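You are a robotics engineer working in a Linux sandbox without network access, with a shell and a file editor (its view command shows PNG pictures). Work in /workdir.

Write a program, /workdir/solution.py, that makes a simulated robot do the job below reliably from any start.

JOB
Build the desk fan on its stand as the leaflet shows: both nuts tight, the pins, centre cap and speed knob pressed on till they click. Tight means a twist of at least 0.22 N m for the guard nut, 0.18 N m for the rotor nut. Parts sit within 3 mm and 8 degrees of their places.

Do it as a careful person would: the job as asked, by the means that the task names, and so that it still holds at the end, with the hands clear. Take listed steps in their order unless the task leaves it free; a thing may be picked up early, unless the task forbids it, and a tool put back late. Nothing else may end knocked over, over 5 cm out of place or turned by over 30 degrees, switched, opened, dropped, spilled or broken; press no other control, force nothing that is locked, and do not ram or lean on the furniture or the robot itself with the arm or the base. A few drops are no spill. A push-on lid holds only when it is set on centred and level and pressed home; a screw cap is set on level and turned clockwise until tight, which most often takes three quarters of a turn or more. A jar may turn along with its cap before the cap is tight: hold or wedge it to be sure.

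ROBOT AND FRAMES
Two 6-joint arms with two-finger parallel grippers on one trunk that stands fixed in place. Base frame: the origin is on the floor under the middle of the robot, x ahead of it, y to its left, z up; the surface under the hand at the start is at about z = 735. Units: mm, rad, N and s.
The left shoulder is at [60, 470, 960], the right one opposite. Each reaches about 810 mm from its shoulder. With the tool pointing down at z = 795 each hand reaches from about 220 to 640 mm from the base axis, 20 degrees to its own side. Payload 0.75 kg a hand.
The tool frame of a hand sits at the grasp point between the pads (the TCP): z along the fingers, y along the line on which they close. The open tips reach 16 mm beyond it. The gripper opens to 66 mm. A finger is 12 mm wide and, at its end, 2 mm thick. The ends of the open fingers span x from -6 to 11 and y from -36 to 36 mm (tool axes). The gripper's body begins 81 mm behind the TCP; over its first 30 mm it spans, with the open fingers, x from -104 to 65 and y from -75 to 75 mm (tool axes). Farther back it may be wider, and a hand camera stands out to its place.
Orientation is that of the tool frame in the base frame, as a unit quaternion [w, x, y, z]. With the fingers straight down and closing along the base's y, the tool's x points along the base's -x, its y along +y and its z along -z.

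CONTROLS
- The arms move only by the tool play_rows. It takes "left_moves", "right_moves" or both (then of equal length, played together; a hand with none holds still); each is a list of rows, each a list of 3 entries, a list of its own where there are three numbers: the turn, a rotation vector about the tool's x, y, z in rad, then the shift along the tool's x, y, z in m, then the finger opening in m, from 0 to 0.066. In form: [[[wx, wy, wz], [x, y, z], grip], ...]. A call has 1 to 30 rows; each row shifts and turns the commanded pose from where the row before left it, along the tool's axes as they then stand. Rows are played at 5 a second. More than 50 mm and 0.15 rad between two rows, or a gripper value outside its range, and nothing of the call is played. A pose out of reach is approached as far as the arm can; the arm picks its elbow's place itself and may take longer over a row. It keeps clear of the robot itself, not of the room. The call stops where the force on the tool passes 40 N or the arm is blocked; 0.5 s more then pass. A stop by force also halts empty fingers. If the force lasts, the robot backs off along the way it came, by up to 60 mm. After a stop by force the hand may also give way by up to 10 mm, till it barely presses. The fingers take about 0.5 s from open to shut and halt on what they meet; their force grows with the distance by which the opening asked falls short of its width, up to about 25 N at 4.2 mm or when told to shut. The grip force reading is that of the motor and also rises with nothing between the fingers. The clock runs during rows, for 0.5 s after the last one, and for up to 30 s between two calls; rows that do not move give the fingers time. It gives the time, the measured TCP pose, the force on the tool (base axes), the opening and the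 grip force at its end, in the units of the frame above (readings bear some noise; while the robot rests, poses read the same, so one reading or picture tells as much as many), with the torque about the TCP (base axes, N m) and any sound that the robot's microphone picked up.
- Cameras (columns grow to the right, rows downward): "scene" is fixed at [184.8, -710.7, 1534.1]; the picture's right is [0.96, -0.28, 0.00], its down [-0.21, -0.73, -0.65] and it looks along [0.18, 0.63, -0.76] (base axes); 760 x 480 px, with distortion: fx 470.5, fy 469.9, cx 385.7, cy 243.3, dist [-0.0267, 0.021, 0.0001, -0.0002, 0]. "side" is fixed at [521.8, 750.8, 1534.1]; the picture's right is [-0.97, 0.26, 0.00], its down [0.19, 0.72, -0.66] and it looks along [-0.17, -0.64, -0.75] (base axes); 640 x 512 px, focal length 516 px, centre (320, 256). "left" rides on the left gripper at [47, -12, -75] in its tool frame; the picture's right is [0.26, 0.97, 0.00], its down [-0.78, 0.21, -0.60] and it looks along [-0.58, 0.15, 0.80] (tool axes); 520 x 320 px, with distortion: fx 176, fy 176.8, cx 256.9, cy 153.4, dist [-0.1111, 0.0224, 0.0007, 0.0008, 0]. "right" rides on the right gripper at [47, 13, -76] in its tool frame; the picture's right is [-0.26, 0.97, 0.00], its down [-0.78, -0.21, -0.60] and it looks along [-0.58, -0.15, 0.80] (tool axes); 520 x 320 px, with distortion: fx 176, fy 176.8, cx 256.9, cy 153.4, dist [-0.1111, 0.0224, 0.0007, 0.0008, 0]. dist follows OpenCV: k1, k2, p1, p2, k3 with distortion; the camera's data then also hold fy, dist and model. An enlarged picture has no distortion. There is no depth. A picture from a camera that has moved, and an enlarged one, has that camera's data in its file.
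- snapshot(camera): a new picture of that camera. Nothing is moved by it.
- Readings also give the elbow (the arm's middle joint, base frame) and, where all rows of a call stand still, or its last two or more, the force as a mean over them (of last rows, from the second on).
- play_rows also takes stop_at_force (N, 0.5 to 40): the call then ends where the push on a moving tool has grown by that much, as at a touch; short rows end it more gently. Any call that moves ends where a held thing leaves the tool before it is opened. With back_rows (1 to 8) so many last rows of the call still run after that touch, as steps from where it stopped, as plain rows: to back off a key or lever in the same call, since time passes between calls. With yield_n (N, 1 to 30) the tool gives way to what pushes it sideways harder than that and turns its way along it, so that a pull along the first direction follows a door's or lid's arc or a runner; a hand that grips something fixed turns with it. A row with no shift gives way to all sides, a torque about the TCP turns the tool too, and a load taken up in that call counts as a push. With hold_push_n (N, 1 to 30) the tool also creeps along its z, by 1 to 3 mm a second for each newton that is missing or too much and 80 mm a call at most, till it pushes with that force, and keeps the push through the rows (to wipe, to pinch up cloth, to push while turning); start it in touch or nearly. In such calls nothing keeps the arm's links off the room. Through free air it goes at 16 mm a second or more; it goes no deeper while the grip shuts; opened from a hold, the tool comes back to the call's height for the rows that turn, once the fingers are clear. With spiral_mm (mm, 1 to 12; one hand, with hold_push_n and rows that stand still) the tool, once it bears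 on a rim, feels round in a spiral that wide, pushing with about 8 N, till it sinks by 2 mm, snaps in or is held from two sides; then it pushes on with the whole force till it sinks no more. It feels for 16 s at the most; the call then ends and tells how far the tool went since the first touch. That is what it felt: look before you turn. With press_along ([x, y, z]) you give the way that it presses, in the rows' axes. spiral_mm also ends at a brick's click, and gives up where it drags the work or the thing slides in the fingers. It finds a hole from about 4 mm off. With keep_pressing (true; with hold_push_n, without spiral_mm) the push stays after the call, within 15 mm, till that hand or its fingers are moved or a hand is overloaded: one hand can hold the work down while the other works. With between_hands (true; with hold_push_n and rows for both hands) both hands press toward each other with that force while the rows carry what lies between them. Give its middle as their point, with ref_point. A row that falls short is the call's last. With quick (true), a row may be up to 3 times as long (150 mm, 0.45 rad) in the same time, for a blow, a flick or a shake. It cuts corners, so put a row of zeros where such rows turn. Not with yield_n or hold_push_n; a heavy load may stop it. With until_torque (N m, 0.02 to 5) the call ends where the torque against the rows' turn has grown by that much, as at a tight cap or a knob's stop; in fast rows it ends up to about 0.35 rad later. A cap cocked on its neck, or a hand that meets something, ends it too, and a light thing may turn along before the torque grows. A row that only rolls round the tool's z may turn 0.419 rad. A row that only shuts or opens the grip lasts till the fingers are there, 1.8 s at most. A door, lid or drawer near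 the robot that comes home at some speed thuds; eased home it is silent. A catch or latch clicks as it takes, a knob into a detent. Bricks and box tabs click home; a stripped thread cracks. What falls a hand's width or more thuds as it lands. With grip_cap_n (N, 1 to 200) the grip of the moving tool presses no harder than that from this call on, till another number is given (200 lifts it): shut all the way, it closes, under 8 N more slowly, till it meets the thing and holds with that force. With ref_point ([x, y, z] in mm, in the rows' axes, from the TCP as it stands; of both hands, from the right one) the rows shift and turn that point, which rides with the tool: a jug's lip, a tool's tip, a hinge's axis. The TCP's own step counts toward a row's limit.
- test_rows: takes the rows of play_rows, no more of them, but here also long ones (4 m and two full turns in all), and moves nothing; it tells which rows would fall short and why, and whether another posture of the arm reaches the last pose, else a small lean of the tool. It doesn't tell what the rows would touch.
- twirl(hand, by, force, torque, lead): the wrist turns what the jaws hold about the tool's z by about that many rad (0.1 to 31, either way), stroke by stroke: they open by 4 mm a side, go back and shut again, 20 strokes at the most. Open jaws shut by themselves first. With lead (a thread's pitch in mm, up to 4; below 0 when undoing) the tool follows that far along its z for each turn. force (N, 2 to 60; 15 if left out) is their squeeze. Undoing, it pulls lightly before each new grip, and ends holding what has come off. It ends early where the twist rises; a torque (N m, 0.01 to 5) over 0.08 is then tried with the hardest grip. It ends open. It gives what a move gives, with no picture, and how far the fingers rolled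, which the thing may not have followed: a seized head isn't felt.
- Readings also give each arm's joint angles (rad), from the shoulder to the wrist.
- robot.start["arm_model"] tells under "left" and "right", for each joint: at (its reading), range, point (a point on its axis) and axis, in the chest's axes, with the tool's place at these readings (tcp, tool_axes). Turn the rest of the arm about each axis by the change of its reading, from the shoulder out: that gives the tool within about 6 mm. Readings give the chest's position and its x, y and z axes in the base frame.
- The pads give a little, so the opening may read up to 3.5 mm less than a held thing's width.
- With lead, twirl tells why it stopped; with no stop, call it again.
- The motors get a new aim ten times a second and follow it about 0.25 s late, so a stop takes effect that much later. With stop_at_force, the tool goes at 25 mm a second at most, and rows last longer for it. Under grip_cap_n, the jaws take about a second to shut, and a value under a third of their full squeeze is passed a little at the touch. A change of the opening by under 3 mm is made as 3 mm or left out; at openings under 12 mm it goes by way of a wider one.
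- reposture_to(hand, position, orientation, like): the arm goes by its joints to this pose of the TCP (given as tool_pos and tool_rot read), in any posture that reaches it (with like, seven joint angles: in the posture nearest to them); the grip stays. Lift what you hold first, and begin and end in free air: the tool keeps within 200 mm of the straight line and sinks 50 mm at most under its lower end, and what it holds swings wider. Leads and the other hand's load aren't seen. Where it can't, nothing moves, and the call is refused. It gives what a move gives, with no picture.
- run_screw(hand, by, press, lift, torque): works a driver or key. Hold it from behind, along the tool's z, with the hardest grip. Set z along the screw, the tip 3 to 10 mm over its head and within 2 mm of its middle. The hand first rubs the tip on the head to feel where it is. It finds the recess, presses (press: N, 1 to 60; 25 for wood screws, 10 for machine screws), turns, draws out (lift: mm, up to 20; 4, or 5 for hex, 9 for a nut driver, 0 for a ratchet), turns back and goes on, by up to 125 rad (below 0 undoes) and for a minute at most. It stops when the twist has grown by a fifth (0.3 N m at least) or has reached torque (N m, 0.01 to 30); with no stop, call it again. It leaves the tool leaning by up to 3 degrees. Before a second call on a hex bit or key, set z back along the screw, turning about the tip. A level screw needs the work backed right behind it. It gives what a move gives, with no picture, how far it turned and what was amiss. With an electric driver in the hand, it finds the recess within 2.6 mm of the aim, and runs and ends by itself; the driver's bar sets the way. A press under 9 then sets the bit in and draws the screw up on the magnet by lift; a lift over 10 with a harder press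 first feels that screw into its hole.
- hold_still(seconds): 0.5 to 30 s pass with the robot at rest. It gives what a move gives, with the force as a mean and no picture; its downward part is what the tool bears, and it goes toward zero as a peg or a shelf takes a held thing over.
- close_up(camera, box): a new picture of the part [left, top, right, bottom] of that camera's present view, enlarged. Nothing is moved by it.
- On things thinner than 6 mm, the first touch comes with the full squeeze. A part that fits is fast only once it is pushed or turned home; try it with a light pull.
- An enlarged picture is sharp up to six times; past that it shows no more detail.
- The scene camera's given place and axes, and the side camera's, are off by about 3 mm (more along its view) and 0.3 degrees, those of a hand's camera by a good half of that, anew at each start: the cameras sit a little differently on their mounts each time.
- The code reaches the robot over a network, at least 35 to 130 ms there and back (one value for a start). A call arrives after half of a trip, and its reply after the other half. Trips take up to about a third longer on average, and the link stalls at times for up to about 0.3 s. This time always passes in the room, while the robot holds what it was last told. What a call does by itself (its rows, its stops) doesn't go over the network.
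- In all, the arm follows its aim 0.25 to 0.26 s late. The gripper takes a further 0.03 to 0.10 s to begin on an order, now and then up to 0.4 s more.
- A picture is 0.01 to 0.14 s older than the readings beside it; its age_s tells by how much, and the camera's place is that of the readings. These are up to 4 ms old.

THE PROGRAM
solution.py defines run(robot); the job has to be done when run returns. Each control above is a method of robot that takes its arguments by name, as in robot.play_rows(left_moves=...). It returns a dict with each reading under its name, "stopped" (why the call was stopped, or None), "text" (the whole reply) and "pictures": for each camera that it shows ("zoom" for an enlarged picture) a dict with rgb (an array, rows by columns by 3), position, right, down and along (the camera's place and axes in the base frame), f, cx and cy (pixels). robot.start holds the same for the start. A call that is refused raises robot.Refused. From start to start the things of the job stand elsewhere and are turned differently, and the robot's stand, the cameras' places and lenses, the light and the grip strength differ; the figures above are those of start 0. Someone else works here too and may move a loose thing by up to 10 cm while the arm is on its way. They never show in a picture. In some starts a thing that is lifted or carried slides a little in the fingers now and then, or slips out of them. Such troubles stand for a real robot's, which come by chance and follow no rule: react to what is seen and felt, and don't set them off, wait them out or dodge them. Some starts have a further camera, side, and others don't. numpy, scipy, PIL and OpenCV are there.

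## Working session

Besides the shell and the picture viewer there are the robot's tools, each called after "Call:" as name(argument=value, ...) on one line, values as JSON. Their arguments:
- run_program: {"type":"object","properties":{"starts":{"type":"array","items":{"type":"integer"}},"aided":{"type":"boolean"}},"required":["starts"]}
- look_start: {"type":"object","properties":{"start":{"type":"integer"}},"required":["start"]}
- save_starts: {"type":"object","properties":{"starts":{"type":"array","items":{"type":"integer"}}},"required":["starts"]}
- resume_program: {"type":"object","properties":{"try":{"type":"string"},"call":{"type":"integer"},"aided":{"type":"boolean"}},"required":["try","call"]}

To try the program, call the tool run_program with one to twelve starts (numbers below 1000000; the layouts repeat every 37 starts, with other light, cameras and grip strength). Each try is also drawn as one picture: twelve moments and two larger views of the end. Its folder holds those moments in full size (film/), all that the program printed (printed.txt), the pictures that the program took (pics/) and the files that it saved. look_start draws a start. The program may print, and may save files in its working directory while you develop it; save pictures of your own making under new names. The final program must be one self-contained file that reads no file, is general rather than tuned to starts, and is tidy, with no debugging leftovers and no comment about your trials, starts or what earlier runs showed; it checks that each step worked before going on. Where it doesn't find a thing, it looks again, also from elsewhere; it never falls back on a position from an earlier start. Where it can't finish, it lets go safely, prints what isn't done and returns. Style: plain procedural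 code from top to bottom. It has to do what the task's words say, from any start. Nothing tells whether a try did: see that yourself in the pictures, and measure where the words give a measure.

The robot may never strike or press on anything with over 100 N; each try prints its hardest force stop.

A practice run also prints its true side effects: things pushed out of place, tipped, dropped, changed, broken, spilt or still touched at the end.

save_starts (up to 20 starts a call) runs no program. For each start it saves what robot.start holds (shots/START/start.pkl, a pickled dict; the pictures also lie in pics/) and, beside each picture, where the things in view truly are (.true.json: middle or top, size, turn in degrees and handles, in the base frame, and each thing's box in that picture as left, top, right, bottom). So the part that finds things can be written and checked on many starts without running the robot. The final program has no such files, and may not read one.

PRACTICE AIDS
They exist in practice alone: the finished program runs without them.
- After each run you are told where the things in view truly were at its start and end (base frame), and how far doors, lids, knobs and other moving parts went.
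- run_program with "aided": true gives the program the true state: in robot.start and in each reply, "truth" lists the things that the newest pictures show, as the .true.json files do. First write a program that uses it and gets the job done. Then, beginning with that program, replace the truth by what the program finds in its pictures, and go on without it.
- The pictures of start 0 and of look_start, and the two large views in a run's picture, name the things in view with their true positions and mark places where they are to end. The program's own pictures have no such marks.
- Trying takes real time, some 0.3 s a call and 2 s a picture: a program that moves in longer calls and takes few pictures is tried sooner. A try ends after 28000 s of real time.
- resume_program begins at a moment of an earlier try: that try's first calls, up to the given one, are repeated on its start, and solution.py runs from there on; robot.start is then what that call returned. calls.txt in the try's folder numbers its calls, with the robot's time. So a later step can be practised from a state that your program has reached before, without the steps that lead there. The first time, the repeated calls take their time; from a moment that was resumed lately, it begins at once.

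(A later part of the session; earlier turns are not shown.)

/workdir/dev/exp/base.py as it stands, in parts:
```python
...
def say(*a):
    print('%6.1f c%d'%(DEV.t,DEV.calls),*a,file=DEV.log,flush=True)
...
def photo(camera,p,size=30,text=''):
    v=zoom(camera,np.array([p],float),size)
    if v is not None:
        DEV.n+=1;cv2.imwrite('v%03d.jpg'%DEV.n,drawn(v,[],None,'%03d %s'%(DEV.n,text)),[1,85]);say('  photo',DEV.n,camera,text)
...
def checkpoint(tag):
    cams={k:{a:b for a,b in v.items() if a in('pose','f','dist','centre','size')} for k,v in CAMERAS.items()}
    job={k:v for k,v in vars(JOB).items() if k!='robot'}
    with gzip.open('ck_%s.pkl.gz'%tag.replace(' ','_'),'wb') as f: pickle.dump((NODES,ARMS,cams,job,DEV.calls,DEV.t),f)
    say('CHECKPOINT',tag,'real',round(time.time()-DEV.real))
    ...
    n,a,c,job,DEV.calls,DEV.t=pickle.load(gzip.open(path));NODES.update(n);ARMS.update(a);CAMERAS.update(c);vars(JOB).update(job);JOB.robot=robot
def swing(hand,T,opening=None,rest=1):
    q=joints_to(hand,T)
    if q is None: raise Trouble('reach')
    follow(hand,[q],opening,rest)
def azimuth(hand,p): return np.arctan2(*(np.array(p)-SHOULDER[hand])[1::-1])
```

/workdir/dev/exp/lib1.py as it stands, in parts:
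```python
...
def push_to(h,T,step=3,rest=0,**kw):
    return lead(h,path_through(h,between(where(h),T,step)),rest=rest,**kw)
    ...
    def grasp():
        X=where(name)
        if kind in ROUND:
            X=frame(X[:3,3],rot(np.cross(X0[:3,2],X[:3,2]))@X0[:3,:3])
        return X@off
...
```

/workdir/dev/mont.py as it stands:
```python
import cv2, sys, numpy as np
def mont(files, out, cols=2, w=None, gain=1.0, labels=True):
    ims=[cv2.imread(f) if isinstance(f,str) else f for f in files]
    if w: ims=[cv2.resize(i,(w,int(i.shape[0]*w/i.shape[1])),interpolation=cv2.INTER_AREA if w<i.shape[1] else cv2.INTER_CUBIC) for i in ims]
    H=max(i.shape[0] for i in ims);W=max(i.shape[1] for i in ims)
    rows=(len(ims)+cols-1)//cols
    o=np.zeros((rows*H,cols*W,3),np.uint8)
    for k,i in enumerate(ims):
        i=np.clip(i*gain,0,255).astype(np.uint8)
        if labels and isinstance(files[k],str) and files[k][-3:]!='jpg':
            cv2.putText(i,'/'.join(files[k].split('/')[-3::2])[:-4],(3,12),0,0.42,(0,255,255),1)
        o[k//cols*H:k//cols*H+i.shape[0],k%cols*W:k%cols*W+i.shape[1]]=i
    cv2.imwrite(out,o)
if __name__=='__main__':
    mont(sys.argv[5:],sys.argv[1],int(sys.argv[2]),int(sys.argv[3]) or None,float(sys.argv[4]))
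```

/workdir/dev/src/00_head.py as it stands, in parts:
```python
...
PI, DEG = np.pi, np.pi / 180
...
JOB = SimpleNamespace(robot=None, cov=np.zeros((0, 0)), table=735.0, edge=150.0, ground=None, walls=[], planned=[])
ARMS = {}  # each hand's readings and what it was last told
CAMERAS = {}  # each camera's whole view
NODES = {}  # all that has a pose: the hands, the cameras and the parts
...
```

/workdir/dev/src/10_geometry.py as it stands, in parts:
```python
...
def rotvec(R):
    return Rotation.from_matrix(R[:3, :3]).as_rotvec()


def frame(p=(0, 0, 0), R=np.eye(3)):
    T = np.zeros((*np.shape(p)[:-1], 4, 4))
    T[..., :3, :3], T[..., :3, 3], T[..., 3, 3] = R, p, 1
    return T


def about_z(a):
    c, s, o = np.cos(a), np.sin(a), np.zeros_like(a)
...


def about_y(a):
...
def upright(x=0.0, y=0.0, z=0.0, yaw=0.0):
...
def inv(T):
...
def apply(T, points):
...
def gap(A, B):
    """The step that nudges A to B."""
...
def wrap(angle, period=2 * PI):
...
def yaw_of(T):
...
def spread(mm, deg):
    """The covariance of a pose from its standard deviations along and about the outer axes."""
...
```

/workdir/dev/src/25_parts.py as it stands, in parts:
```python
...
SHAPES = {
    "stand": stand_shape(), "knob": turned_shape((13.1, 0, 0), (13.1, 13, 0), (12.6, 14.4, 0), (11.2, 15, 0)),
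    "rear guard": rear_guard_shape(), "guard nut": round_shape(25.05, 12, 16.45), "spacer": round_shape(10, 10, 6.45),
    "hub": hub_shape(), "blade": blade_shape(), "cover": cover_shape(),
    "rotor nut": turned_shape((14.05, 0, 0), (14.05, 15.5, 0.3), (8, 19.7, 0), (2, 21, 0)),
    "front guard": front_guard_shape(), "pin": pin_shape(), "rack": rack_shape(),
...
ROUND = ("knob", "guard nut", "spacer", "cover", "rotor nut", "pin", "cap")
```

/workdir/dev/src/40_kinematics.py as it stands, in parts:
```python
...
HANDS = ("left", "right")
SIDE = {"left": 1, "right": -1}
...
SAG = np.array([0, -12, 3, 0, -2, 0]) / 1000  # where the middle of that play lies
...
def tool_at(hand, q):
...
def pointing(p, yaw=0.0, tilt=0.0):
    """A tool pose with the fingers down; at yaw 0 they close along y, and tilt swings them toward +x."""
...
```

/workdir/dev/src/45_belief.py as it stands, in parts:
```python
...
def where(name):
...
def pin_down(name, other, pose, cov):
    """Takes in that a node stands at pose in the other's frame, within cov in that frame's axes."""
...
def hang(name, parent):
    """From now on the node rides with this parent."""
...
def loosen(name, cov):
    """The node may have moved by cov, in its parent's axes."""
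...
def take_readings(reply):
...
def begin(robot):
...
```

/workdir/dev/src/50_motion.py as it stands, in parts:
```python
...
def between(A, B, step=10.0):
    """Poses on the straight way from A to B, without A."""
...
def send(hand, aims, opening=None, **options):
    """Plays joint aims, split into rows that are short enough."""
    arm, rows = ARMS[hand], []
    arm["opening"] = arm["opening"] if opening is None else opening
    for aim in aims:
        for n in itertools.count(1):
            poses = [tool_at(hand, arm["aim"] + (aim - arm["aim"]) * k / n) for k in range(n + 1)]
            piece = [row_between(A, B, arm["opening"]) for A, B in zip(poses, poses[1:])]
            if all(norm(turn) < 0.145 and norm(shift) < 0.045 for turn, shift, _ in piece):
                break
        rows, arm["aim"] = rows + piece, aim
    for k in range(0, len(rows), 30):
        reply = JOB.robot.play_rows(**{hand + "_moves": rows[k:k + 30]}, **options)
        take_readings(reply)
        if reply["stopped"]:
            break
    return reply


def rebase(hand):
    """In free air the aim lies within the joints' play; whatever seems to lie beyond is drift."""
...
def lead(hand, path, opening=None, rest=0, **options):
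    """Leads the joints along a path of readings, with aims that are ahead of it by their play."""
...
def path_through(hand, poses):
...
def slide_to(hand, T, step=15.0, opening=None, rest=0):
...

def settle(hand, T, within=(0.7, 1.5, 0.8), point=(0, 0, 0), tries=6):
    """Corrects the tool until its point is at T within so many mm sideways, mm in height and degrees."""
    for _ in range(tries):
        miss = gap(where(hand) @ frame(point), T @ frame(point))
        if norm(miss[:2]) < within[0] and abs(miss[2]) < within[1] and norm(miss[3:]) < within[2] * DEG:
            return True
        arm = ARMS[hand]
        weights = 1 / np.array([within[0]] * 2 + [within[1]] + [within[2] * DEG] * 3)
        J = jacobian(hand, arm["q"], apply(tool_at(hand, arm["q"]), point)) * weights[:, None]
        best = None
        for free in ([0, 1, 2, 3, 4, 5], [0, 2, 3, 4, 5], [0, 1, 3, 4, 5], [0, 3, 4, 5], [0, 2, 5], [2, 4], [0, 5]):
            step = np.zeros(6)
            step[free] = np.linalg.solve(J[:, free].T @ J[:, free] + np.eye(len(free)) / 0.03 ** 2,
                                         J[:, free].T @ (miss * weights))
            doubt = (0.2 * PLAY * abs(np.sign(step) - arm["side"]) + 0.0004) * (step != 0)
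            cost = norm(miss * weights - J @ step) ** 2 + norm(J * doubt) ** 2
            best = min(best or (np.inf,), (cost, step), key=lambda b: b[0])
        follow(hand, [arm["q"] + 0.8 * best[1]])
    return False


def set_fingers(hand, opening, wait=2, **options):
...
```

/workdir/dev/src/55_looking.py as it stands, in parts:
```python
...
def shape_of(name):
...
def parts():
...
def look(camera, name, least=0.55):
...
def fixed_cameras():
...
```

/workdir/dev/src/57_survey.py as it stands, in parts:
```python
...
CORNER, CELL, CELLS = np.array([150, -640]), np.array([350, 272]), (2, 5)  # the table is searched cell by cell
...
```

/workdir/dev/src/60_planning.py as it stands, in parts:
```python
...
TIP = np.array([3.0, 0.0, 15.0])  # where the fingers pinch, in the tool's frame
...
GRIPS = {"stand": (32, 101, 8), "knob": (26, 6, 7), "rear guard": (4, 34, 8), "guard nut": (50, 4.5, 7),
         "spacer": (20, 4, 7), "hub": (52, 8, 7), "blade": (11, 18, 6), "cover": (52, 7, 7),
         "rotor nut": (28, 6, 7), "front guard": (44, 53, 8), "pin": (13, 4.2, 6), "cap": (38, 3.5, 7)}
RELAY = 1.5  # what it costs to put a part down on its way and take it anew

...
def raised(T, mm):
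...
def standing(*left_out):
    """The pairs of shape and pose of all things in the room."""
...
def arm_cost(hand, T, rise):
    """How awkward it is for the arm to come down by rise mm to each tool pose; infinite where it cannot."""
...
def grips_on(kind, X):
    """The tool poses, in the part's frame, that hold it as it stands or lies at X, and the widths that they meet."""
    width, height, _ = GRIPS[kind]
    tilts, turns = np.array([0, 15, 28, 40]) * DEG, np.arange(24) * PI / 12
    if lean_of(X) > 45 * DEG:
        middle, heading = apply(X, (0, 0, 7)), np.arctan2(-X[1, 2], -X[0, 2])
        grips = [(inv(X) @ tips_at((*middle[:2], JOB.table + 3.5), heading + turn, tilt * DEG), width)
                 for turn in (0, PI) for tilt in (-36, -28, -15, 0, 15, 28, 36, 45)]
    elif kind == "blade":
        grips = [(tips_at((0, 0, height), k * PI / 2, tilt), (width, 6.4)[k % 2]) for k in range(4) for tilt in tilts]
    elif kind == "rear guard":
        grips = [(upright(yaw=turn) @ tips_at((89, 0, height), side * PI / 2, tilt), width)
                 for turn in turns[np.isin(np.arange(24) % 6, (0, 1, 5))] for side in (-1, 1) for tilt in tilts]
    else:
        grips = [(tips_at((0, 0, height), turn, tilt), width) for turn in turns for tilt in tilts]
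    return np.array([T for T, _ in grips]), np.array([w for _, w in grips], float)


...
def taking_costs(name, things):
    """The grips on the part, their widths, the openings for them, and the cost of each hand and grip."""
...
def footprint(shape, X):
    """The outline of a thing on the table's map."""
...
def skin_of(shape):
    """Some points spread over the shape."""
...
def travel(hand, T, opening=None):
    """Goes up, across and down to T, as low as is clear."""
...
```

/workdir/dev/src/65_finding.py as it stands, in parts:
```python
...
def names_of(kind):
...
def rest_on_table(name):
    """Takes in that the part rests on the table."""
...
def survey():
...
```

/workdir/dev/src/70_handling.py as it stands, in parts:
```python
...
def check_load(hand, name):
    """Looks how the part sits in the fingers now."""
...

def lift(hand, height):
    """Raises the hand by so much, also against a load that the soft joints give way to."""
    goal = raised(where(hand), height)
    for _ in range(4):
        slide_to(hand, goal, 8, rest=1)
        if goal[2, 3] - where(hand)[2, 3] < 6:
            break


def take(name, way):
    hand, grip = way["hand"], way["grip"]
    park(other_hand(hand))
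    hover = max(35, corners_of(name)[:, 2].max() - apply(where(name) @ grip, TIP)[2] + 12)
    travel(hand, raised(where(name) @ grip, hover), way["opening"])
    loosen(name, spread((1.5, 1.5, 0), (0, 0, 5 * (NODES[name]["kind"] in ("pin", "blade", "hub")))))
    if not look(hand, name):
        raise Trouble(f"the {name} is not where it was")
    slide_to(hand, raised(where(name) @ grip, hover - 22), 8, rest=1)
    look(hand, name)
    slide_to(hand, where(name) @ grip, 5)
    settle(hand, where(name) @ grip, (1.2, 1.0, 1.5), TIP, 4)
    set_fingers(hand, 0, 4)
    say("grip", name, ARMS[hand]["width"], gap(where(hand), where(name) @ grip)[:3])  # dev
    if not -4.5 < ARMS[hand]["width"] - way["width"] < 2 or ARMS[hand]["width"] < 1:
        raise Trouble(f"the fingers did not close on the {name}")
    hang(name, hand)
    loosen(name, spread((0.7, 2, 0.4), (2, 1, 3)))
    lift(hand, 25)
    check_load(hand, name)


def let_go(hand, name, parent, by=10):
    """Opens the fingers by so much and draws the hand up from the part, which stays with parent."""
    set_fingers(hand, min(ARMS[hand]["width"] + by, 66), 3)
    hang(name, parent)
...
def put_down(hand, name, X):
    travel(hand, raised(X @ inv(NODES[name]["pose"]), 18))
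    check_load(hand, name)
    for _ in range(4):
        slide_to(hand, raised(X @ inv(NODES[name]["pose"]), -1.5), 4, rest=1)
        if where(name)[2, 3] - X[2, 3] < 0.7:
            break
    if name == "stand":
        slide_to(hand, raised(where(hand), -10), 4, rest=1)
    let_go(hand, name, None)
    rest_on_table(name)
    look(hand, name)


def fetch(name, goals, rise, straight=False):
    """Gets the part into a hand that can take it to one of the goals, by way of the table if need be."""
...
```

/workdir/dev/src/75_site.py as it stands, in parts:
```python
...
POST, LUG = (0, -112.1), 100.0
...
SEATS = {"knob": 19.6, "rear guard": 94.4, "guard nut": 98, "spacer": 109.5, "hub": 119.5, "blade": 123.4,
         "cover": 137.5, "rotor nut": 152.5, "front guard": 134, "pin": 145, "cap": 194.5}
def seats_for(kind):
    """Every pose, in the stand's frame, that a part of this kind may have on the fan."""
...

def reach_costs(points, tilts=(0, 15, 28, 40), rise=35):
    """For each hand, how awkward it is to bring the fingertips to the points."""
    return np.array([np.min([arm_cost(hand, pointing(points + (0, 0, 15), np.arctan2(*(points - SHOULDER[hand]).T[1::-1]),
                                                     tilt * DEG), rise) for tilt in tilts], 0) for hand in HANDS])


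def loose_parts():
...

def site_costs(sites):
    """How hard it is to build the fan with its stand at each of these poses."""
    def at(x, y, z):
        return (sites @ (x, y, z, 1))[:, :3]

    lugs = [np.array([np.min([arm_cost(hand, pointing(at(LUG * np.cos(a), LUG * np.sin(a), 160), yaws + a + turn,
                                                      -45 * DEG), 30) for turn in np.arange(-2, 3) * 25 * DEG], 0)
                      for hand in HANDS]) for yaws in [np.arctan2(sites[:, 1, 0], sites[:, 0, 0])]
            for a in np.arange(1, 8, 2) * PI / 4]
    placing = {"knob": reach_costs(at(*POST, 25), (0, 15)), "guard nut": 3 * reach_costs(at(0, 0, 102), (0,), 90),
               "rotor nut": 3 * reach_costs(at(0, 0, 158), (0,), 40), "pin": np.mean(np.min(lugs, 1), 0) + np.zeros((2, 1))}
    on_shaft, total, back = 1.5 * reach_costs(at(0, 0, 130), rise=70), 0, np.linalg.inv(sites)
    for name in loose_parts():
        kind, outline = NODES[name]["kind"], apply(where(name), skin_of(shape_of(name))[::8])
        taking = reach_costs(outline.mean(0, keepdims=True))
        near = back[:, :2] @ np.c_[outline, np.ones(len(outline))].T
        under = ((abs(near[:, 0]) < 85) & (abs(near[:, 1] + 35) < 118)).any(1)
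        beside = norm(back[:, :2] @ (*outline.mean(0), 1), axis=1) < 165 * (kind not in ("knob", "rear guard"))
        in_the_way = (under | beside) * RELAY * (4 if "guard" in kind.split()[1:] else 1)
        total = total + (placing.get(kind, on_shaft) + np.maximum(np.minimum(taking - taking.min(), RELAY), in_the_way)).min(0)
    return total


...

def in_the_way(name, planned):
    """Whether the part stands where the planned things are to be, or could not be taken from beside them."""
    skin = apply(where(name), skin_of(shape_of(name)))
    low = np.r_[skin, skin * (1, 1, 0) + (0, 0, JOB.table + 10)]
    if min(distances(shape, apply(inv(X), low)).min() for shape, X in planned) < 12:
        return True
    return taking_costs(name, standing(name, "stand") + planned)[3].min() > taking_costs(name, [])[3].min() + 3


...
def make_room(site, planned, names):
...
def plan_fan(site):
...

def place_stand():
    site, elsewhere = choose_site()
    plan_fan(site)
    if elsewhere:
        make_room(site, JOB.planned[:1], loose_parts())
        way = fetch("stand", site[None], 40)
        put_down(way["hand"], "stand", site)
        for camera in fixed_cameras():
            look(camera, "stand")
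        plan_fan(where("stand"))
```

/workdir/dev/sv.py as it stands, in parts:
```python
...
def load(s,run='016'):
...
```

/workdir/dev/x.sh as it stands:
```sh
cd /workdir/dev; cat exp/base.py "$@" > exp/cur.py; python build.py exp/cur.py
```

```bash
cd /workdir/dev; for f in exp/e[1-8].py; do echo "## $f"; grep -n -i "stand" $f | cut -c1-220 | head -5; done; cat build.py lib.py
```

```text
## exp/e1.py
## exp/e2.py
## exp/e3.py
15:            if norm(p[:2]-where('stand')[:2,3])<190 and name!='stand': continue
## exp/e4.py
## exp/e5.py
5:    S=lambda z,yaw=0: where('stand')@upright(0,0,z,yaw)
6:    # stand by the collar, closing along the stand's y
8:    pick(h,'stand',lambda:tips(S(100.5)[:3,3],yaw),50,lift=0)
11:        push_to(h,up(T,dz),rest=3);state(h,'lift %d'%dz);loosen('stand',spread(3,3));look(h,'stand');look('scene','stand');say(rel('stand',None));photo('scene',S(60)[:3,3],140)
12:    push_to(h,moved(T,[60,0,30]),10,rest=2);state(h,'carry');loosen('stand',spread(3,3));look(h,'stand');look('scene','stand');say(rel('stand',None))
## exp/e6.py
11:        r=twirl(h,by=3.2,force=20,torque=0.3,lead=2.0);hang(n,'stand');loosen(n,spread((1,1,2),2));look(h,'stand');look(h,n);say(rel(n),rel('stand',None))
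## exp/e7.py
## exp/e8.py
19:            D[c]=tiles(c);p=robot.snapshot(camera=c)['pictures'][c];D[c+' whole']=keep(dict(view_of(p),camera=c));look(c,'stand');D[c+' pose']=where(c+' camera')
25:            look(h,'stand');look(h,guard)
import sys,glob
parts=sorted(glob.glob('/workdir/dev/src/*.py'))
upto=sys.argv[2] if len(sys.argv)>2 else '99'
txt=''.join(open(f).read() for f in parts if f.split('/')[-1][:2]<=upto)
if len(sys.argv)>1 and sys.argv[1]!='-': txt+='\n'+open(sys.argv[1]).read()
open('/workdir/solution.py','w').write(txt.rstrip()+'\n')
compile(txt,'s','exec');print(len(txt.splitlines()),'lines')
import glob as _g, sys as _s
_s.path.insert(0,'/workdir/dev')
for _f in sorted(_g.glob('/workdir/dev/src/*.py')): exec(compile(open(_f).read(),_f,'exec'))
import pickle, json, time
from mont import mont
np.set_printoptions(precision=2,suppress=True,linewidth=200)
def draw(view, items, screen=None, scale=1, gain=1.2, text=None):
    im=np.clip(view['rgb'][:,:,::-1]*gain,0,255).astype(np.uint8)
    if scale!=1: im=cv2.resize(im,None,fx=scale,fy=scale,interpolation=cv2.INTER_CUBIC)
    im=np.ascontiguousarray(im)
    for k,(shape,X) in enumerate(items):
        m=sample(shape,X,view,screen,4.0,1500)
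        if not len(m['w']): continue
        uv,n,J=imaged(m,X,view);off,cl=nearest_edges(view,uv,n,2.5)
        for p,ok in zip((uv+0.5)*scale-0.5,(cl>0.5)&(abs(off)<1.3)):
            cv2.circle(im,tuple(int(v) for v in np.round(p*16)),10,((0,255,0),(255,255,0),(0,255,255))[k%3] if ok else (0,0,255),-1,cv2.LINE_AA,4)
    if text: cv2.putText(im,text,(3,14),0,0.45,(0,255,255),1)
    return im
def say(*a): print(*a)
def seen(*a): pass
```

```bash
cd /workdir/runs; grep -n "lift\|carry" 01[01]*/printed.txt 01[01]*/log.txt 2>/dev/null | cut -c1-220 | head -20; ls 017_start0/film; tail -5 017_start0/printed.txt | cut -c1-300
```

```text
00_0s.png
01_11s.png
02_17s.png
03_30s.png
04_36s.png
05_49s.png
06_54s.png
07_73s.png
08_78s.png
09_96s.png
10_102s.png
11_110s.png
    return follow(hand, path_through(hand, between(where(hand), T, step)), opening, rest)
  File "solution.py", line 788, in follow
    raise Trouble(f"the {hand} arm was stopped: {reply['stopped']}")
<run_path>.Trouble: the left arm was stopped: stopped in row 2 (left hand): the force on the tool passed its limit at 40 N (the readings are from after the stop); the commanded pose is now the measured one
```

View /workdir/runs/017_start0/film.png

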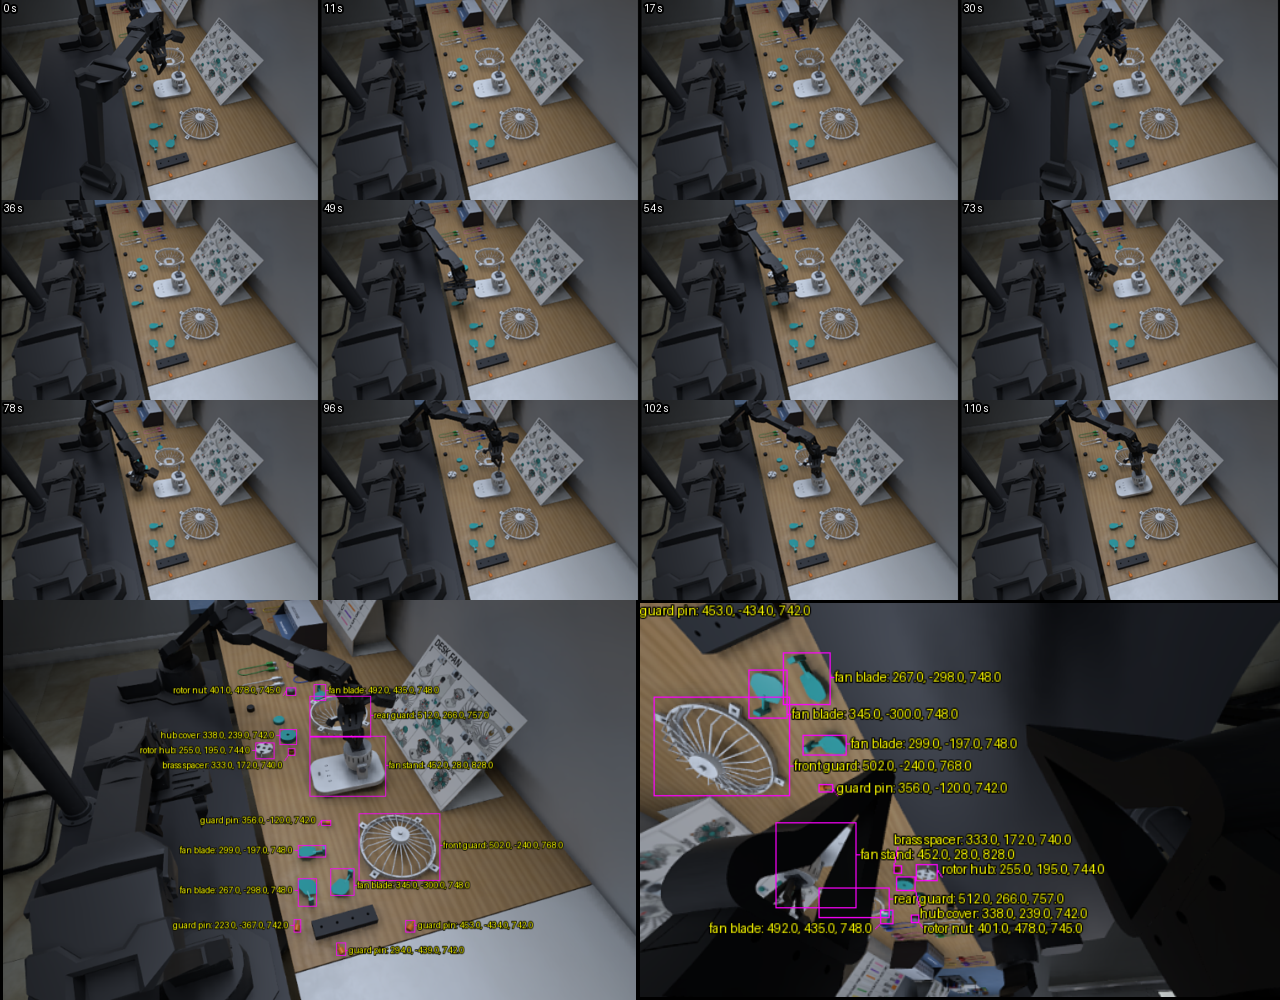

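```bash
cd /workdir; cat > solution.py <<'E'
import numpy as np
from scipy.spatial.transform import Rotation as Ro
def run(robot):
    r=robot.start
    def R(r):
        w,x,y,z=r['left_tool_rot'];return Ro.from_quat([x,y,z,w])
    R0=R(r);p0=np.array(r['left_tool_pos'])
    print(r['left_force'],r['left_joint angles'])
    up=R0.inv().apply([0,0,1.])
    for k in range(14):
        r=robot.play_rows(left_moves=[[[0,0,0],(up*0.004).tolist(),0.0]]+[[[0,0,0],[0,0,0],0.0]]*3)
        print(4*k+4,np.round(np.array(r['left_tool_pos'])-p0,1),np.round((R(r)*R0.inv()).as_rotvec()*57.3,1),r['left_force'],r['left_torque'],r['stopped'])
        if r['stopped']: break
E
```

```text
(no output)
```

Call:
resume_program(try="017_start0", call=112, aided=true)

```text
start 0: the program ran to its end; ended at 125 s after 14 calls; force stops 0; side effects: df base is still touched; picture: runs/018_start0/film.png
truly, at the start (base frame, mm): fan stand middle [450.0, 25.0, 818.0], turned -94.0 degrees; rear guard middle [512.0, 266.0, 757.0], turned -5.0 degrees; brass spacer middle [333.0, 172.0, 740.0], turned -119.0 degrees; rotor hub middle [255.0, 195.0, 744.0], turned -121.0 degrees; fan blade middle [299.0, -197.0, 748.0], turned 170.0 degrees; fan blade middle [242.0, -32.0, 748.0], turned 174.0 degrees; fan blade middle [267.0, -298.0, 748.0], turned 94.0 degrees; fan blade middle [345.0, -300.0, 748.0], turned -135.0 degrees; hub cover middle [338.0, 239.0, 742.0], turned 80.0 degrees; front guard middle [502.0, -240.0, 768.0], turned 81.0 degrees; guard nut middle [270.0, 80.0, 741.0], turned -67.0 degrees; rotor nut middle [401.0, 478.0, 745.0], turned -86.0 degrees; guard pin middle [356.0, -120.0, 742.0], turned -12.0 degrees; guard pin middle [294.0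, -439.0, 742.0], turned -80.0 degrees; guard pin middle [223.0, -367.0, 742.0], turned -114.0 degrees; guard pin middle [453.0, -434.0, 742.0], turned -142.0 degrees
truly, at the end (base frame, mm): fan stand middle [448.0, 32.0, 842.0], turned -96.0 degrees; rear guard middle [512.0, 266.0, 757.0], turned -5.0 degrees; brass spacer middle [333.0, 172.0, 740.0], turned -119.0 degrees; rotor hub middle [255.0, 195.0, 744.0], turned -121.0 degrees; fan blade middle [299.0, -197.0, 748.0], turned 170.0 degrees; fan blade middle [492.0, 435.0, 748.0], turned -96.0 degrees; fan blade middle [267.0, -298.0, 748.0], turned 94.0 degrees; fan blade middle [345.0, -300.0, 748.0], turned -135.0 degrees; hub cover middle [338.0, 239.0, 742.0], turned 80.0 degrees; front guard middle [502.0, -240.0, 768.0], turned 81.0 degrees; guard nut middle [597.0, 411.0, 741.0], turned -8.0 degrees; rotor nut middle [401.0, 478.0, 745.0], turned -86.0 degrees; guard pin middle [356.0, -120.0, 742.0], turned -12.0 degrees; guard pin middle [294.0, -439.0, 742.0], turned -80.0 degrees; guard pin middle [223.0, -367.0, 742.0], turned -114.0 degrees; guard pin middle [453.0, -434.0, 742.0], turned -142.0 degrees
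[-1.7, 0.4, 2.1] [0.833, 0.937, 0.0, 0.778, -0.099, 1.234, 0.6]
4 [-0.4  0.4  0.1] [0.1 0.1 0.1] [-4.7, 6.4, -3.6] [-0.37, -0.25, 0.0] None
8 [-1.9  1.8  0.2] [0.4 0.8 0.4] [-9.6, 10.3, -5.6] [-0.46, -0.23, 0.05] None
12 [-3.3  2.8  0.4] [0.8 1.1 0.3] [-11.3, 12.4, -8.7] [-0.29, -0.24, 0.05] None
16 [-4.1  3.5  1.9] [ 1.2  1.2 -0.1] [-12.5, 14.4, -8.8] [-0.27, -0.26, -0.02] None
20 [-4.7  3.9  2.8] [ 1.5  1.4 -0.1] [-5.7, 6.0, -9.8] [-0.2, -0.23, 0.03] None
24 [-5.4  4.1  4.9] [ 1.8  1.6 -0.3] [-6.0, 6.6, -9.6] [-0.09, -0.17, 0.02] None
28 [-5.2  4.1  8. ] [ 1.8  1.6 -0.3] [-9.8, 10.5, -11.4] [-0.18, -0.27, 0.0] None
32 [-4.7  3.4 12.4] [ 1.6  1.5 -0.5] [-10.0, 11.6, -11.5] [-0.13, -0.3, -0.01] None
36 [-4.5  3.5 15.8] [ 1.8  1.6 -0.3] [-10.1, 11.7, -11.2] [-0.15, -0.27, -0.02] None
40 [-5.1  3.9 16.7] [ 2.   1.7 -0.3] [-6.1, 6.7, -11.6] [-0.14, -0.26, -0.02] None
44 [-4.8  4.  19.9] [ 2.   1.7 -0.4] [-7.4, 8.7, -12.3] [-0.21, -0.29, -0.01] None
48 [-5.2  4.  23.3] [ 2.1  1.8 -0.4] [-7.4, 9.5, -12.6] [-0.19, -0.3, -0.03] None
52 [-5.6  4.4 25.4] [ 2.2  2.  -0.5] [-6.2, 6.7, -13.8] [-0.14, -0.26, 0.0] None
56 [-5.6  4.5 28. ] [ 2.2  2.  -0.5] [-5.0, 6.3, -13.3] [-0.16, -0.24, -0.03] None
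```

```bash
cd /workdir; export OMP_NUM_THREADS=1; cat > /tmp/r.py <<'E'
import json,glob,numpy as np
for s in range(20):
    T={}
    for f in glob.glob(f'shots/{s}/pics/*.true.json'):
        d=json.load(open(f)); d=d if isinstance(d,list) else d.get('things',d)
        for t in d: T[(t['name'],tuple(t['centre']))]=t
    out=[]
    for (n,c),t in T.items():
        d=min(np.hypot(c[0]-60,c[1]-470),np.hypot(c[0]-60,c[1]+470))
        if d>560 or d<175 or n=='fan stand': out.append('%s(%d,%d)%d%s'%(n,c[0],c[1],d,' y%d'%t['yaw'] if n=='fan stand' else ''))
    print(s,len(T),' '.join(out))
E
python /tmp/r.py
```

```text
0 16 fan stand(450,25)591 y-94
1 16 fan stand(563,5)685 y-94 rear guard(598,238)585 front guard(570,-220)567 guard pin(574,-95)636
2 16 fan stand(624,99)675 y-88 rear guard(638,331)594 fan blade(483,-55)592 front guard(683,-150)700 guard pin(391,-2)573 guard pin(550,-9)672 guard pin(609,-287)578
3 16 fan stand(552,16)669 y-102 rear guard(588,244)574 brass spacer(493,-114)560
4 16 fan stand(500,28)623 y95 rear guard(672,306)633
5 16 fan stand(463,79)561 y-89 fan blade(604,-52)686
6 16 fan stand(509,18)637 y-176
7 16 fan stand(574,-161)599 y-77 rear guard(656,176)664 rotor hub(625,-18)723 rotor nut(516,18)642
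8 16 fan stand(601,117)645 y82 rear guard(611,362)561 fan blade(609,-68)680 front guard(631,-227)620
9 16 fan stand(535,23)652 y-13 rear guard(673,284)640 fan blade(385,1)570 fan blade(644,-409)587 front guard(599,-250)582
10 16 fan stand(495,-69)591 y2
11 16 fan stand(493,45)606 y-98
12 16 fan stand(526,-4)659 y73
13 16 fan stand(358,96)478 y87 brass spacer(498,-29)621 fan blade(626,114)668 fan blade(623,26)717 fan blade(535,103)600 front guard(528,-160)561 guard pin(400,-19)564
14 16 fan stand(435,-72)546 y-169 fan blade(579,-115)628
15 16 fan stand(585,85)651 y-89 rear guard(628,308)590 front guard(587,-153)614 rotor nut(702,451)642 guard pin(396,14)566 guard pin(450,16)598
16 16 fan stand(445,36)580 y-92 front guard(531,-164)561
17 16 fan stand(443,54)565 y12 brass spacer(578,1)698
18 16 fan stand(586,30)685 y-5 fan blade(457,-3)612 guard pin(517,-114)579
19 16 fan stand(594,84)658 y91 rear guard(602,326)560 brass spacer(419,34)564 front guard(565,-123)612 guard pin(584,-261)564
```

```bash
cd /workdir/dev/src; python - <<'E'
import re
p='70_handling.py';s=open(p).read()
s=s.replace('''def lift(hand, height):
    """Raises the hand by so much, also against a load that the soft joints give way to."""
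    goal = raised(where(hand), height)
    for _ in range(4):
        slide_to(hand, goal, 8, rest=1)
        if goal[2, 3] - where(hand)[2, 3] < 6:
            break


def take(name, way):''','''def grasp(name, way):''')
s=s.replace('''    loosen(name, spread((0.7, 2, 0.4), (2, 1, 3)))
    lift(hand, 25)
    check_load(hand, name)
''','''    loosen(name, spread((0.7, 2, 0.4), (2, 1, 3)))


def take(name, way):
    grasp(name, way)
    slide_to(way["hand"], raised(where(way["hand"]), 28), 7, rest=1)
    check_load(way["hand"], name)
''')
s=s.replace('''    if name == "stand":
        slide_to(hand, raised(where(hand), -10), 4, rest=1)
''','')
open(p,'w').write(s)

p='50_motion.py';s=open(p).read()
s=s.replace('''        if reply["stopped"]:
            break
    return reply
''','''        if reply["stopped"]:
            arm["aim"] = arm["q"]
            break
    return reply
''')
s=s.replace('''def settle(hand''','''def push_to(hand, T, step=3.0, rest=1, **options):
    """Like slide_to, but the tool may be held back on its way."""
    return lead(hand, path_through(hand, between(where(hand), T, step)), rest=rest, **options)


def relax(hand):
    """Takes back whatever the arm pushes with."""
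    ARMS[hand]["side"] = np.zeros(6)
    send(hand, [ARMS[hand]["q"] + SAG])


def settle(hand''')
open(p,'w').write(s)

p='60_planning.py';s=open(p).read()
s=s.replace("tilts, turns = np.array([0, 15, 28, 40]) * DEG, np.arange(24) * PI / 12","tilts, turns = np.array(TILTS) * DEG, np.arange(24) * PI / 12")
s=s.replace("RELAY = 1.5 ","TILTS = (0, 15, 28, 38, 47)\nRELAY = 1.5 ")
open(p,'w').write(s)

p='75_site.py';s=open(p).read()
s=s.replace("def reach_costs(points, tilts=(0, 15, 28, 40), rise=35):","def reach_costs(points, tilts=TILTS, rise=35):")
i=s.index("def site_costs");j=s.index("def in_the_way")
s=s[:i]+'''def stages_to(sites):
    """The poses through which the stand slides to each of the sites."""
    here = where("stand")
    turns = wrap(np.arctan2(sites[:, 1, 0], sites[:, 0, 0]) - yaw_of(here))
    return np.array([frame(here[:3, 3] + share * (sites - here)[:, :3, 3], about_z(yaw_of(here) + share * turns))
                     for share in np.arange(1, 7) / 6])


def site_costs(sites):
    """How hard it is to build the fan with its stand at each of these poses."""
    def at(x, y, z):
        return (sites @ (x, y, z, 1))[:, :3]

    lugs = [np.array([np.min([arm_cost(hand, pointing(at(LUG * np.cos(a), LUG * np.sin(a), 160), yaws + a + turn,
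                                                      -45 * DEG), 30) for turn in np.arange(-2, 3) * 25 * DEG], 0)
                      for hand in HANDS]) for yaws in [np.arctan2(sites[:, 1, 0], sites[:, 0, 0])]
            for a in np.arange(1, 8, 2) * PI / 4]
    placing = {"knob": reach_costs(at(*POST, 25), (0, 15)), "guard nut": 3 * reach_costs(at(0, 0, 102), (0,), 90),
               "rotor nut": 3 * reach_costs(at(0, 0, 158), (0,), 40), "pin": np.mean(np.min(lugs, 1), 0) + np.zeros((2, 1))}
    on_shaft, total, back = 1.5 * reach_costs(at(0, 0, 130), rise=70), 0, np.linalg.inv(stages_to(sites))
    for name in loose_parts():
        kind, outline = NODES[name]["kind"], apply(where(name), skin_of(shape_of(name))[::8])
        taking = np.minimum(reach_costs(outline.mean(0, keepdims=True)), 9)
        near = back[:, :, :2] @ np.c_[outline, np.ones(len(outline))].T
        under = ((abs(near[:, :, 0]) < 80) & (abs(near[:, :, 1] + 35) < 113)).any((0, 2))
        beside = norm(near[-1].mean(-1), axis=1) < 165 * (kind not in ("knob", "rear guard"))
        in_the_way = (under | beside) * RELAY * (4 if "guard" in kind.split()[1:] else 1)
        total = total + (placing.get(kind, on_shaft) + np.maximum(np.minimum(taking - taking.min(), RELAY), in_the_way)).min(0)
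    return total


def choose_site():
    """Where the stand should be: where it is, unless another place is much easier."""
    here = where("stand")
    x, y, yaw = np.mgrid[JOB.edge + 55:600:20, -280:281:20, 0:2 * PI - 0.01:PI / 12].reshape(3, -1)
    sites = frame(np.c_[x, y, 0 * x + JOB.table], about_z(yaw))
    free = JOB.ground.copy()
    if "rack" in NODES:
        cv2.fillConvexPoly(free, footprint(SHAPES["rack"], where("rack")), 0)
    foot = stages_to(sites)[1:, :, :2] @ np.c_[SHAPES["stand"]["edges"][:20, :3], np.ones(20)].T
    u, v = np.moveaxis(np.clip(np.int32(foot - CORNER[:, None]), 0, (CELL * CELLS - 1)[:, None]), 2, 0)
    sites = np.r_[[here], sites[(cv2.distanceTransform(free, cv2.DIST_L2, 3)[u, v] > 6).all((0, 2))]]
    cost = site_costs(sites) + 4 * (np.arange(len(sites)) > 0) + 0.003 * norm((sites - here)[:, :3, 3], axis=1)
    cost += 0.5 * norm((sites - here)[:, :3, 0], axis=1)
    grips, _, _, taking = taking_costs("stand", standing("stand"))
    best = np.argsort(cost)[:300]
    sliding = np.array([arm_cost(hand, stages_to(sites[best])[:, :, None] @ grips, 20).max(0) for hand in HANDS]) + taking
    choice = best[np.argmin(cost[best] + sliding.min((0, 2)) * (best > 0))]
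    say("SITE", here[:2, 3], round(yaw_of(here) / DEG), "->", sites[choice][:2, 3], round(yaw_of(sites[choice]) / DEG), "cost", np.array([cost[choice], cost[0], cost.min()]), sliding.min((0, 2))[best == choice])  # dev
    return sites[choice], choice > 0


'''+s[j:]
i=s.index("def place_stand")
s=s[:i]+'''def slide_stand(site):
    """The stand is too heavy for one hand to carry, so it slides over the table with half its weight in the hand."""
    grips, widths, openings, taking = taking_costs("stand", standing("stand"))
    sliding = np.array([arm_cost(hand, stages_to(site[None])[:, :, None] @ grips, 20).max(0) for hand in HANDS])
    h, _, g = np.unravel_index((taking + sliding).argmin(), taking.shape)
    hand = HANDS[h]
    grasp("stand", {"hand": hand, "grip": grips[g], "width": widths[g], "opening": openings[g]})
    for _ in range(4):
        poses = [raised(X @ grips[g], 13) for X in between(where("stand"), site, 5)]
        if not lead(hand, path_through(hand, poses), rest=2)["stopped"]:
            break
    state(hand, "slid")  # dev
    relax(hand)
    let_go(hand, "stand", None)
    loosen("stand", spread((4, 4, 4), (3, 3, 10)))
    rest_on_table("stand")
    for camera in (*fixed_cameras(), hand):
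        look(camera, "stand")


def place_stand():
    site, elsewhere = choose_site()
    plan_fan(site)
    if elsewhere:
        track = [(SHAPES["stand"], X) for X in stages_to(site[None])[:, 0]]
        JOB.planned += track
        make_room(site, track, loose_parts())
        slide_stand(site)
        plan_fan(where("stand"))
'''
open(p,'w').write(s)
E
cd ..; cat >> exp/base.py <<'E'
def state(h,tag=''):
    a=ARMS[h];say(tag,'tip',apply(where(h),TIP).round(1),'w',a['width'],'F',a['force'],'pre',gap(tool_at(h,a['q']),tool_at(h,a['aim']-SAG))[:3].round(1))
def rel(name,other='stand'):
    g=inv(where(other))@where(name);return '%s rel %s %s'%(name,g[:3,3],(rotvec(g)/DEG).round(1))
E
python - <<'E'
s=open('/workdir/dev/exp/base.py').read()
i=s.index('def swing');j=s.index('def azimuth')
open('/workdir/dev/exp/base.py','w').write(s[:i]+s[j:])
E
cat > off.py <<'E'
# offline: restore a checkpoint and stub the robot
from lib import *
import gzip
def restore(path):
    n,a,c,job,*_=pickle.load(gzip.open(path));NODES.clear();NODES.update(n);ARMS.update(a);CAMERAS.update(c);vars(JOB).update(job)
def plot(items=(),name='a'):
    im=np.dstack([JOB.ground*90+40]*3).astype(np.uint8)
    for n in parts():
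        cv2.polylines(im,[footprint(shape_of(n),where(n))],True,(0,255,255),1);cv2.putText(im,n,tuple(footprint(shape_of(n),where(n))[0,0]),0,0.4,(255,255,255),1)
    for s,X in list(JOB.walls)+list(items): cv2.polylines(im,[footprint(s,X)],True,(0,0,255),1)
    return im
E
cat > /tmp/t.py <<'E'
import sys;sys.path.insert(0,'/workdir/dev')
from off import *
for s in (0,2,7,9):
    restore(f'/workdir/runs/017_start{s}/ck_survey.pkl.gz');t=time.time()
    site,e=choose_site();plan_fan(site);track=[(SHAPES["stand"], X) for X in stages_to(site[None])[:, 0]];JOB.planned+=track
    print(s,round(time.time()-t,1),[n for n in loose_parts() if in_the_way(n,track)],[n for n in loose_parts() if in_the_way(n,JOB.planned[:3])])
E
export OMP_NUM_THREADS=1 OPENBLAS_NUM_THREADS=1; python /tmp/t.py
```

```text
SITE [486.6   21.85] -94 -> [291.   0.] 165 cost [15.26   inf 15.26] [1.13]
0 1.3 ['blade 3', 'guard nut'] ['blade 3', 'guard nut', 'pin 4']
SITE [657.73  94.72] -88 -> [431. 160.] 165 cost [19.51   inf 19.51] [3.46]
2 0.6 ['cover', 'blade 3', 'knob'] ['cover', 'blade 3', 'knob']
SITE [ 611.5  -154.47] -77 -> [360. -80.] -15 cost [17.47   inf 17.47] [1.08]
7 0.8 ['blade 2', 'hub', 'spacer'] ['blade 2', 'knob', 'spacer']
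SITE [542.39  57.85] -13 -> [368.  40.] 0 cost [17.8  inf 17.8] [1.11]
9 0.7 ['blade 2', 'guard nut', 'spacer'] ['blade 2', 'guard nut', 'spacer']
```

```bash
cd /workdir/dev; cat > src/80_mounting.py <<'E'
# ---------------------------------------------------------------- mounting a part

# kind: the part that takes it, and its heights on the stand where it meets something narrow
FITS = {"knob": ("stand", 28.2), "rear guard": ("stand", 97.7), "guard nut": ("stand", 109.5),
        "spacer": ("stand", 167, 136.4), "hub": ("stand", 167, 136.4), "blade": ("hub", 137.5),
        "cover": ("stand", 167, 155), "rotor nut": ("stand", 167), "front guard": ("rear guard", 139),
        "pin": ("front guard", 158.5), "cap": ("front guard", 200.7)}


def fan_for(kind):
    """The stand's frame as the part that takes this kind shows it."""
    base = FITS[kind][0]
    return where(base) @ upright(z=-SEATS.get(base, 0))


def height_of(name):
    return (inv(fan_for(NODES[name]["kind"])) @ where(name))[2, 3]


def mounted():
    return [name for name in parts() if NODES[name]["parent"] not in (None, *HANDS)]


def open_seats(kind):
    seats = seats_for(kind)
    for name in mounted():
        if NODES[name]["kind"] == kind:
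            seats = seats[norm((fan_for(kind) @ seats - where(name))[:, :3, 3], axis=1) > 12]
    return seats


def tool_for(name, seat, height):
    """The tool's pose that holds the part over its seat, at this height on the stand."""
    return fan_for(NODES[name]["kind"]) @ raised(seat, height - seat[2, 3]) @ inv(NODES[name]["pose"])


def look_at_fan(cameras, *names):
    """Looks how the stand has shifted, and at these parts."""
    loosen("stand", spread((1, 1, 0), (0, 0, 0.5)))
    guards = [name for name in mounted() if name in ("rear guard", "front guard")]
    for camera, name in itertools.product(cameras, dict.fromkeys(("stand", *guards[-1:], *names))):
        look(camera, name)


def press(hand, force, rows=5, **options):
    """Presses straight down with this force."""
    arm = ARMS[hand]
    reply = send(hand, [arm["aim"]] * rows, hold_push_n=force, press_along=(-where(hand)[2, :3]).tolist(), **options)
    arm.update(aim=arm["q"] + SAG, side=np.zeros(6))
    return reply


def line_up(hand, name, seat, height):
    """Holds the part just over its way in."""
    slide_to(hand, tool_for(name, seat, height + 5), 5, rest=1)
    check_load(hand, name)
    look_at_fan([hand], FITS[NODES[name]["kind"]][0])
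    ok = settle(hand, tool_for(name, seat, height + 2.5), (0.6, 1.2, 0.8), NODES[name]["pose"][:3, 3])
    say("lined up", ok, rel(name))  # dev


def bring(name):
    """Fetches the part and holds it over its place. Gives the hand and the seat."""
    kind = NODES[name]["kind"]
    (base, gate, *_), seats = FITS[kind], open_seats(kind)
    way = fetch(name, fan_for(kind) @ seats, gate - SEATS[kind] + 15, kind.endswith("nut"))
    hand, seat = way["hand"], seats[way["index"]]
    travel(hand, tool_for(name, seat, gate + 22))
    check_load(hand, name)
    look_at_fan([*fixed_cameras(), hand], base, name)
    return hand, seat


E
cat > exp/e10.py <<'E'
def snap(h,name,tag):
    p=where(name)[:3,3]
    for c in (*fixed_cameras(),h): photo(c,p,35 if 'guard' not in name.split()[1:] else 120,tag)
def enter(h,name,seat,gate,depth=6,force=10,sp=3):
    line_up(h,name,seat,gate)
    low=max(gate-depth,seat[2,3]-3)
    push_to(h,tool_for(name,seat,low),2);state(h,'pushed');say(rel(name))
    if height_of(name)>gate-2:
        snap(h,name,'blocked');press(h,force,spiral_mm=sp);state(h,'spiral');say(rel(name))
def finish(h,name,seat):
    kind=NODES[name]['kind'];base=FITS[kind][0]
    relax(h);let_go(h,name,base);loosen(name,spread((0.5,0.5,2),1));look_at_fan([*fixed_cameras(),h],name);say('DONE',rel(name));snap(h,name,'done')
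    pin_down(name,base,inv(where(base))@fan_for(kind)@seat,spread((0.4,0.4,1),(0.7,0.7,1e3 if kind in ROUND else 1.5)))
def clickon(name):
    h,seat=bring(name);kind=NODES[name]['kind']
    enter(h,name,seat,FITS[kind][1],5,25)
    r=press(h,25,10);state(h,'pressed');say(rel(name))
    finish(h,name,seat)
def puton(name):
    h,seat=bring(name);kind=NODES[name]['kind']
    for gate in FITS[kind][1:]: enter(h,name,seat,gate)
    push_to(h,tool_for(name,seat,seat[2,3]-2),3);state(h,'down');say(rel(name))
    if height_of(name)>seat[2,3]+1.5: r=press(h,8,10);state(h,'pressed');say(rel(name))
    finish(h,name,seat)
def roll(h,by,step,**kw):
    a=ARMS[h];n=max(1,int(np.ceil(abs(by)/step)));e=np.eye(6)[5]*-SIDE[h]
    for k in range(0,n,30):
        m=min(30,n-k);q5=a['q'][5]
        r=JOB.robot.play_rows(**{h+'_moves':[[[0,0,by/n],[0,0,0],a['opening']/1000]]*m},**kw);take_readings(r)
        ended='torque' in r['text'].replace('_torque','')
        a['aim']=a['aim']+e*by/n*m
        if ended or r['stopped']: a['aim'][5]=a['q'][5];break
    return r,ended
def screw(name,torque):
    h,seat=bring(name);kind=NODES[name]['kind'];a=ARMS[h];s=-SIDE[h]
    enter(h,name,seat,FITS[kind][1],5,8,0 or 3) if 0 else None
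    line_up(h,name,seat,FITS[kind][1]);push_to(h,tool_for(name,seat,FITS[kind][1]-6),2);state(h,'pushed');say(rel(name));snap(h,name,'on thread')
    width=GRIPS[kind][0]
    for k in range(14):
        q0=a['q'][5];r,ended=roll(h,2.85-s*a['q'][5],0.2,until_torque=torque)
        say('stroke',k,round(s*(a['q'][5]-q0),2),ended,r[h+'_torque'],rel(name));state(h)
        if ended:
            for j in range(6):
                if 2.9-s*a['q'][5]<0.1: break
                q0=a['q'][5];r,e=roll(h,0.04,0.02);say('  more',round(s*(a['q'][5]-q0),3),r[h+'_torque'])
                if abs(r[h+'_torque'][2])>torque*1.3: break
        set_fingers(h,width+12,2);hang(name,'stand');rebase(h)
        roll(h,-2.85-s*a['q'][5],0.41);rebase(h)
        loosen(name,spread((0.3,0.3,2),0.5));look_at_fan([h,*fixed_cameras()],name);say('NUT',rel(name),rel('stand',None))
        if ended or k==13: break
        T=fan_for(kind)@frame((0,0,height_of(name)+GRIPS[kind][1]-1+15));T[:3,:3]=T[:3,:3]@pointing((0,0,0),yaw_of(inv(T)@where(h)@frame(R=about_y(PI))))[:3,:3]
        ok=settle(h,T,(0.8,1,1),(0,0,0),4);say('regrip',ok,gap(where(h),T)[:3])
        set_fingers(h,0,3);hang(name,h)
    snap(h,name,'screwed');hang(name,h);finish(h,name,seat)
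def build(steps):
    for name in steps:
        say('=====',name)
        if name=='stand': place_stand()
        elif name=='room': make_room(where('stand'),JOB.planned,[n for n in loose_parts() if n!='rear guard'])
        elif name.split()[0] in('knob','pin','cap'): clickon(name)
        elif name.endswith('nut'): screw(name,0.25 if name=='guard nut' else 0.2)
        else: puton(name)
        checkpoint(name)
ALL=['stand','knob','room','rear guard','guard nut','spacer','hub',*names_of('blade'),'cover','rotor nut','front guard',*names_of('pin'),'cap']
def main(robot):
    begin(robot);say('missing',survey());checkpoint('survey')
    build(ALL)
E
./x.sh exp/e10.py; cat > G <<'E'
#!/bin/bash
# G start [from-pattern] [n]: log without the see lines
d=$(/workdir/dev/L $1 $RUN); grep -v -e "  see " -e "  seed" -e "  photo" $d/log.txt | sed -n "/${2:-SITE}/,\$p" | grep -v "^  File\|^    .*(" | cut -c1-${W:-230} | head -${3:-60}
E
chmod +x G
```

```text
1857 lines
```

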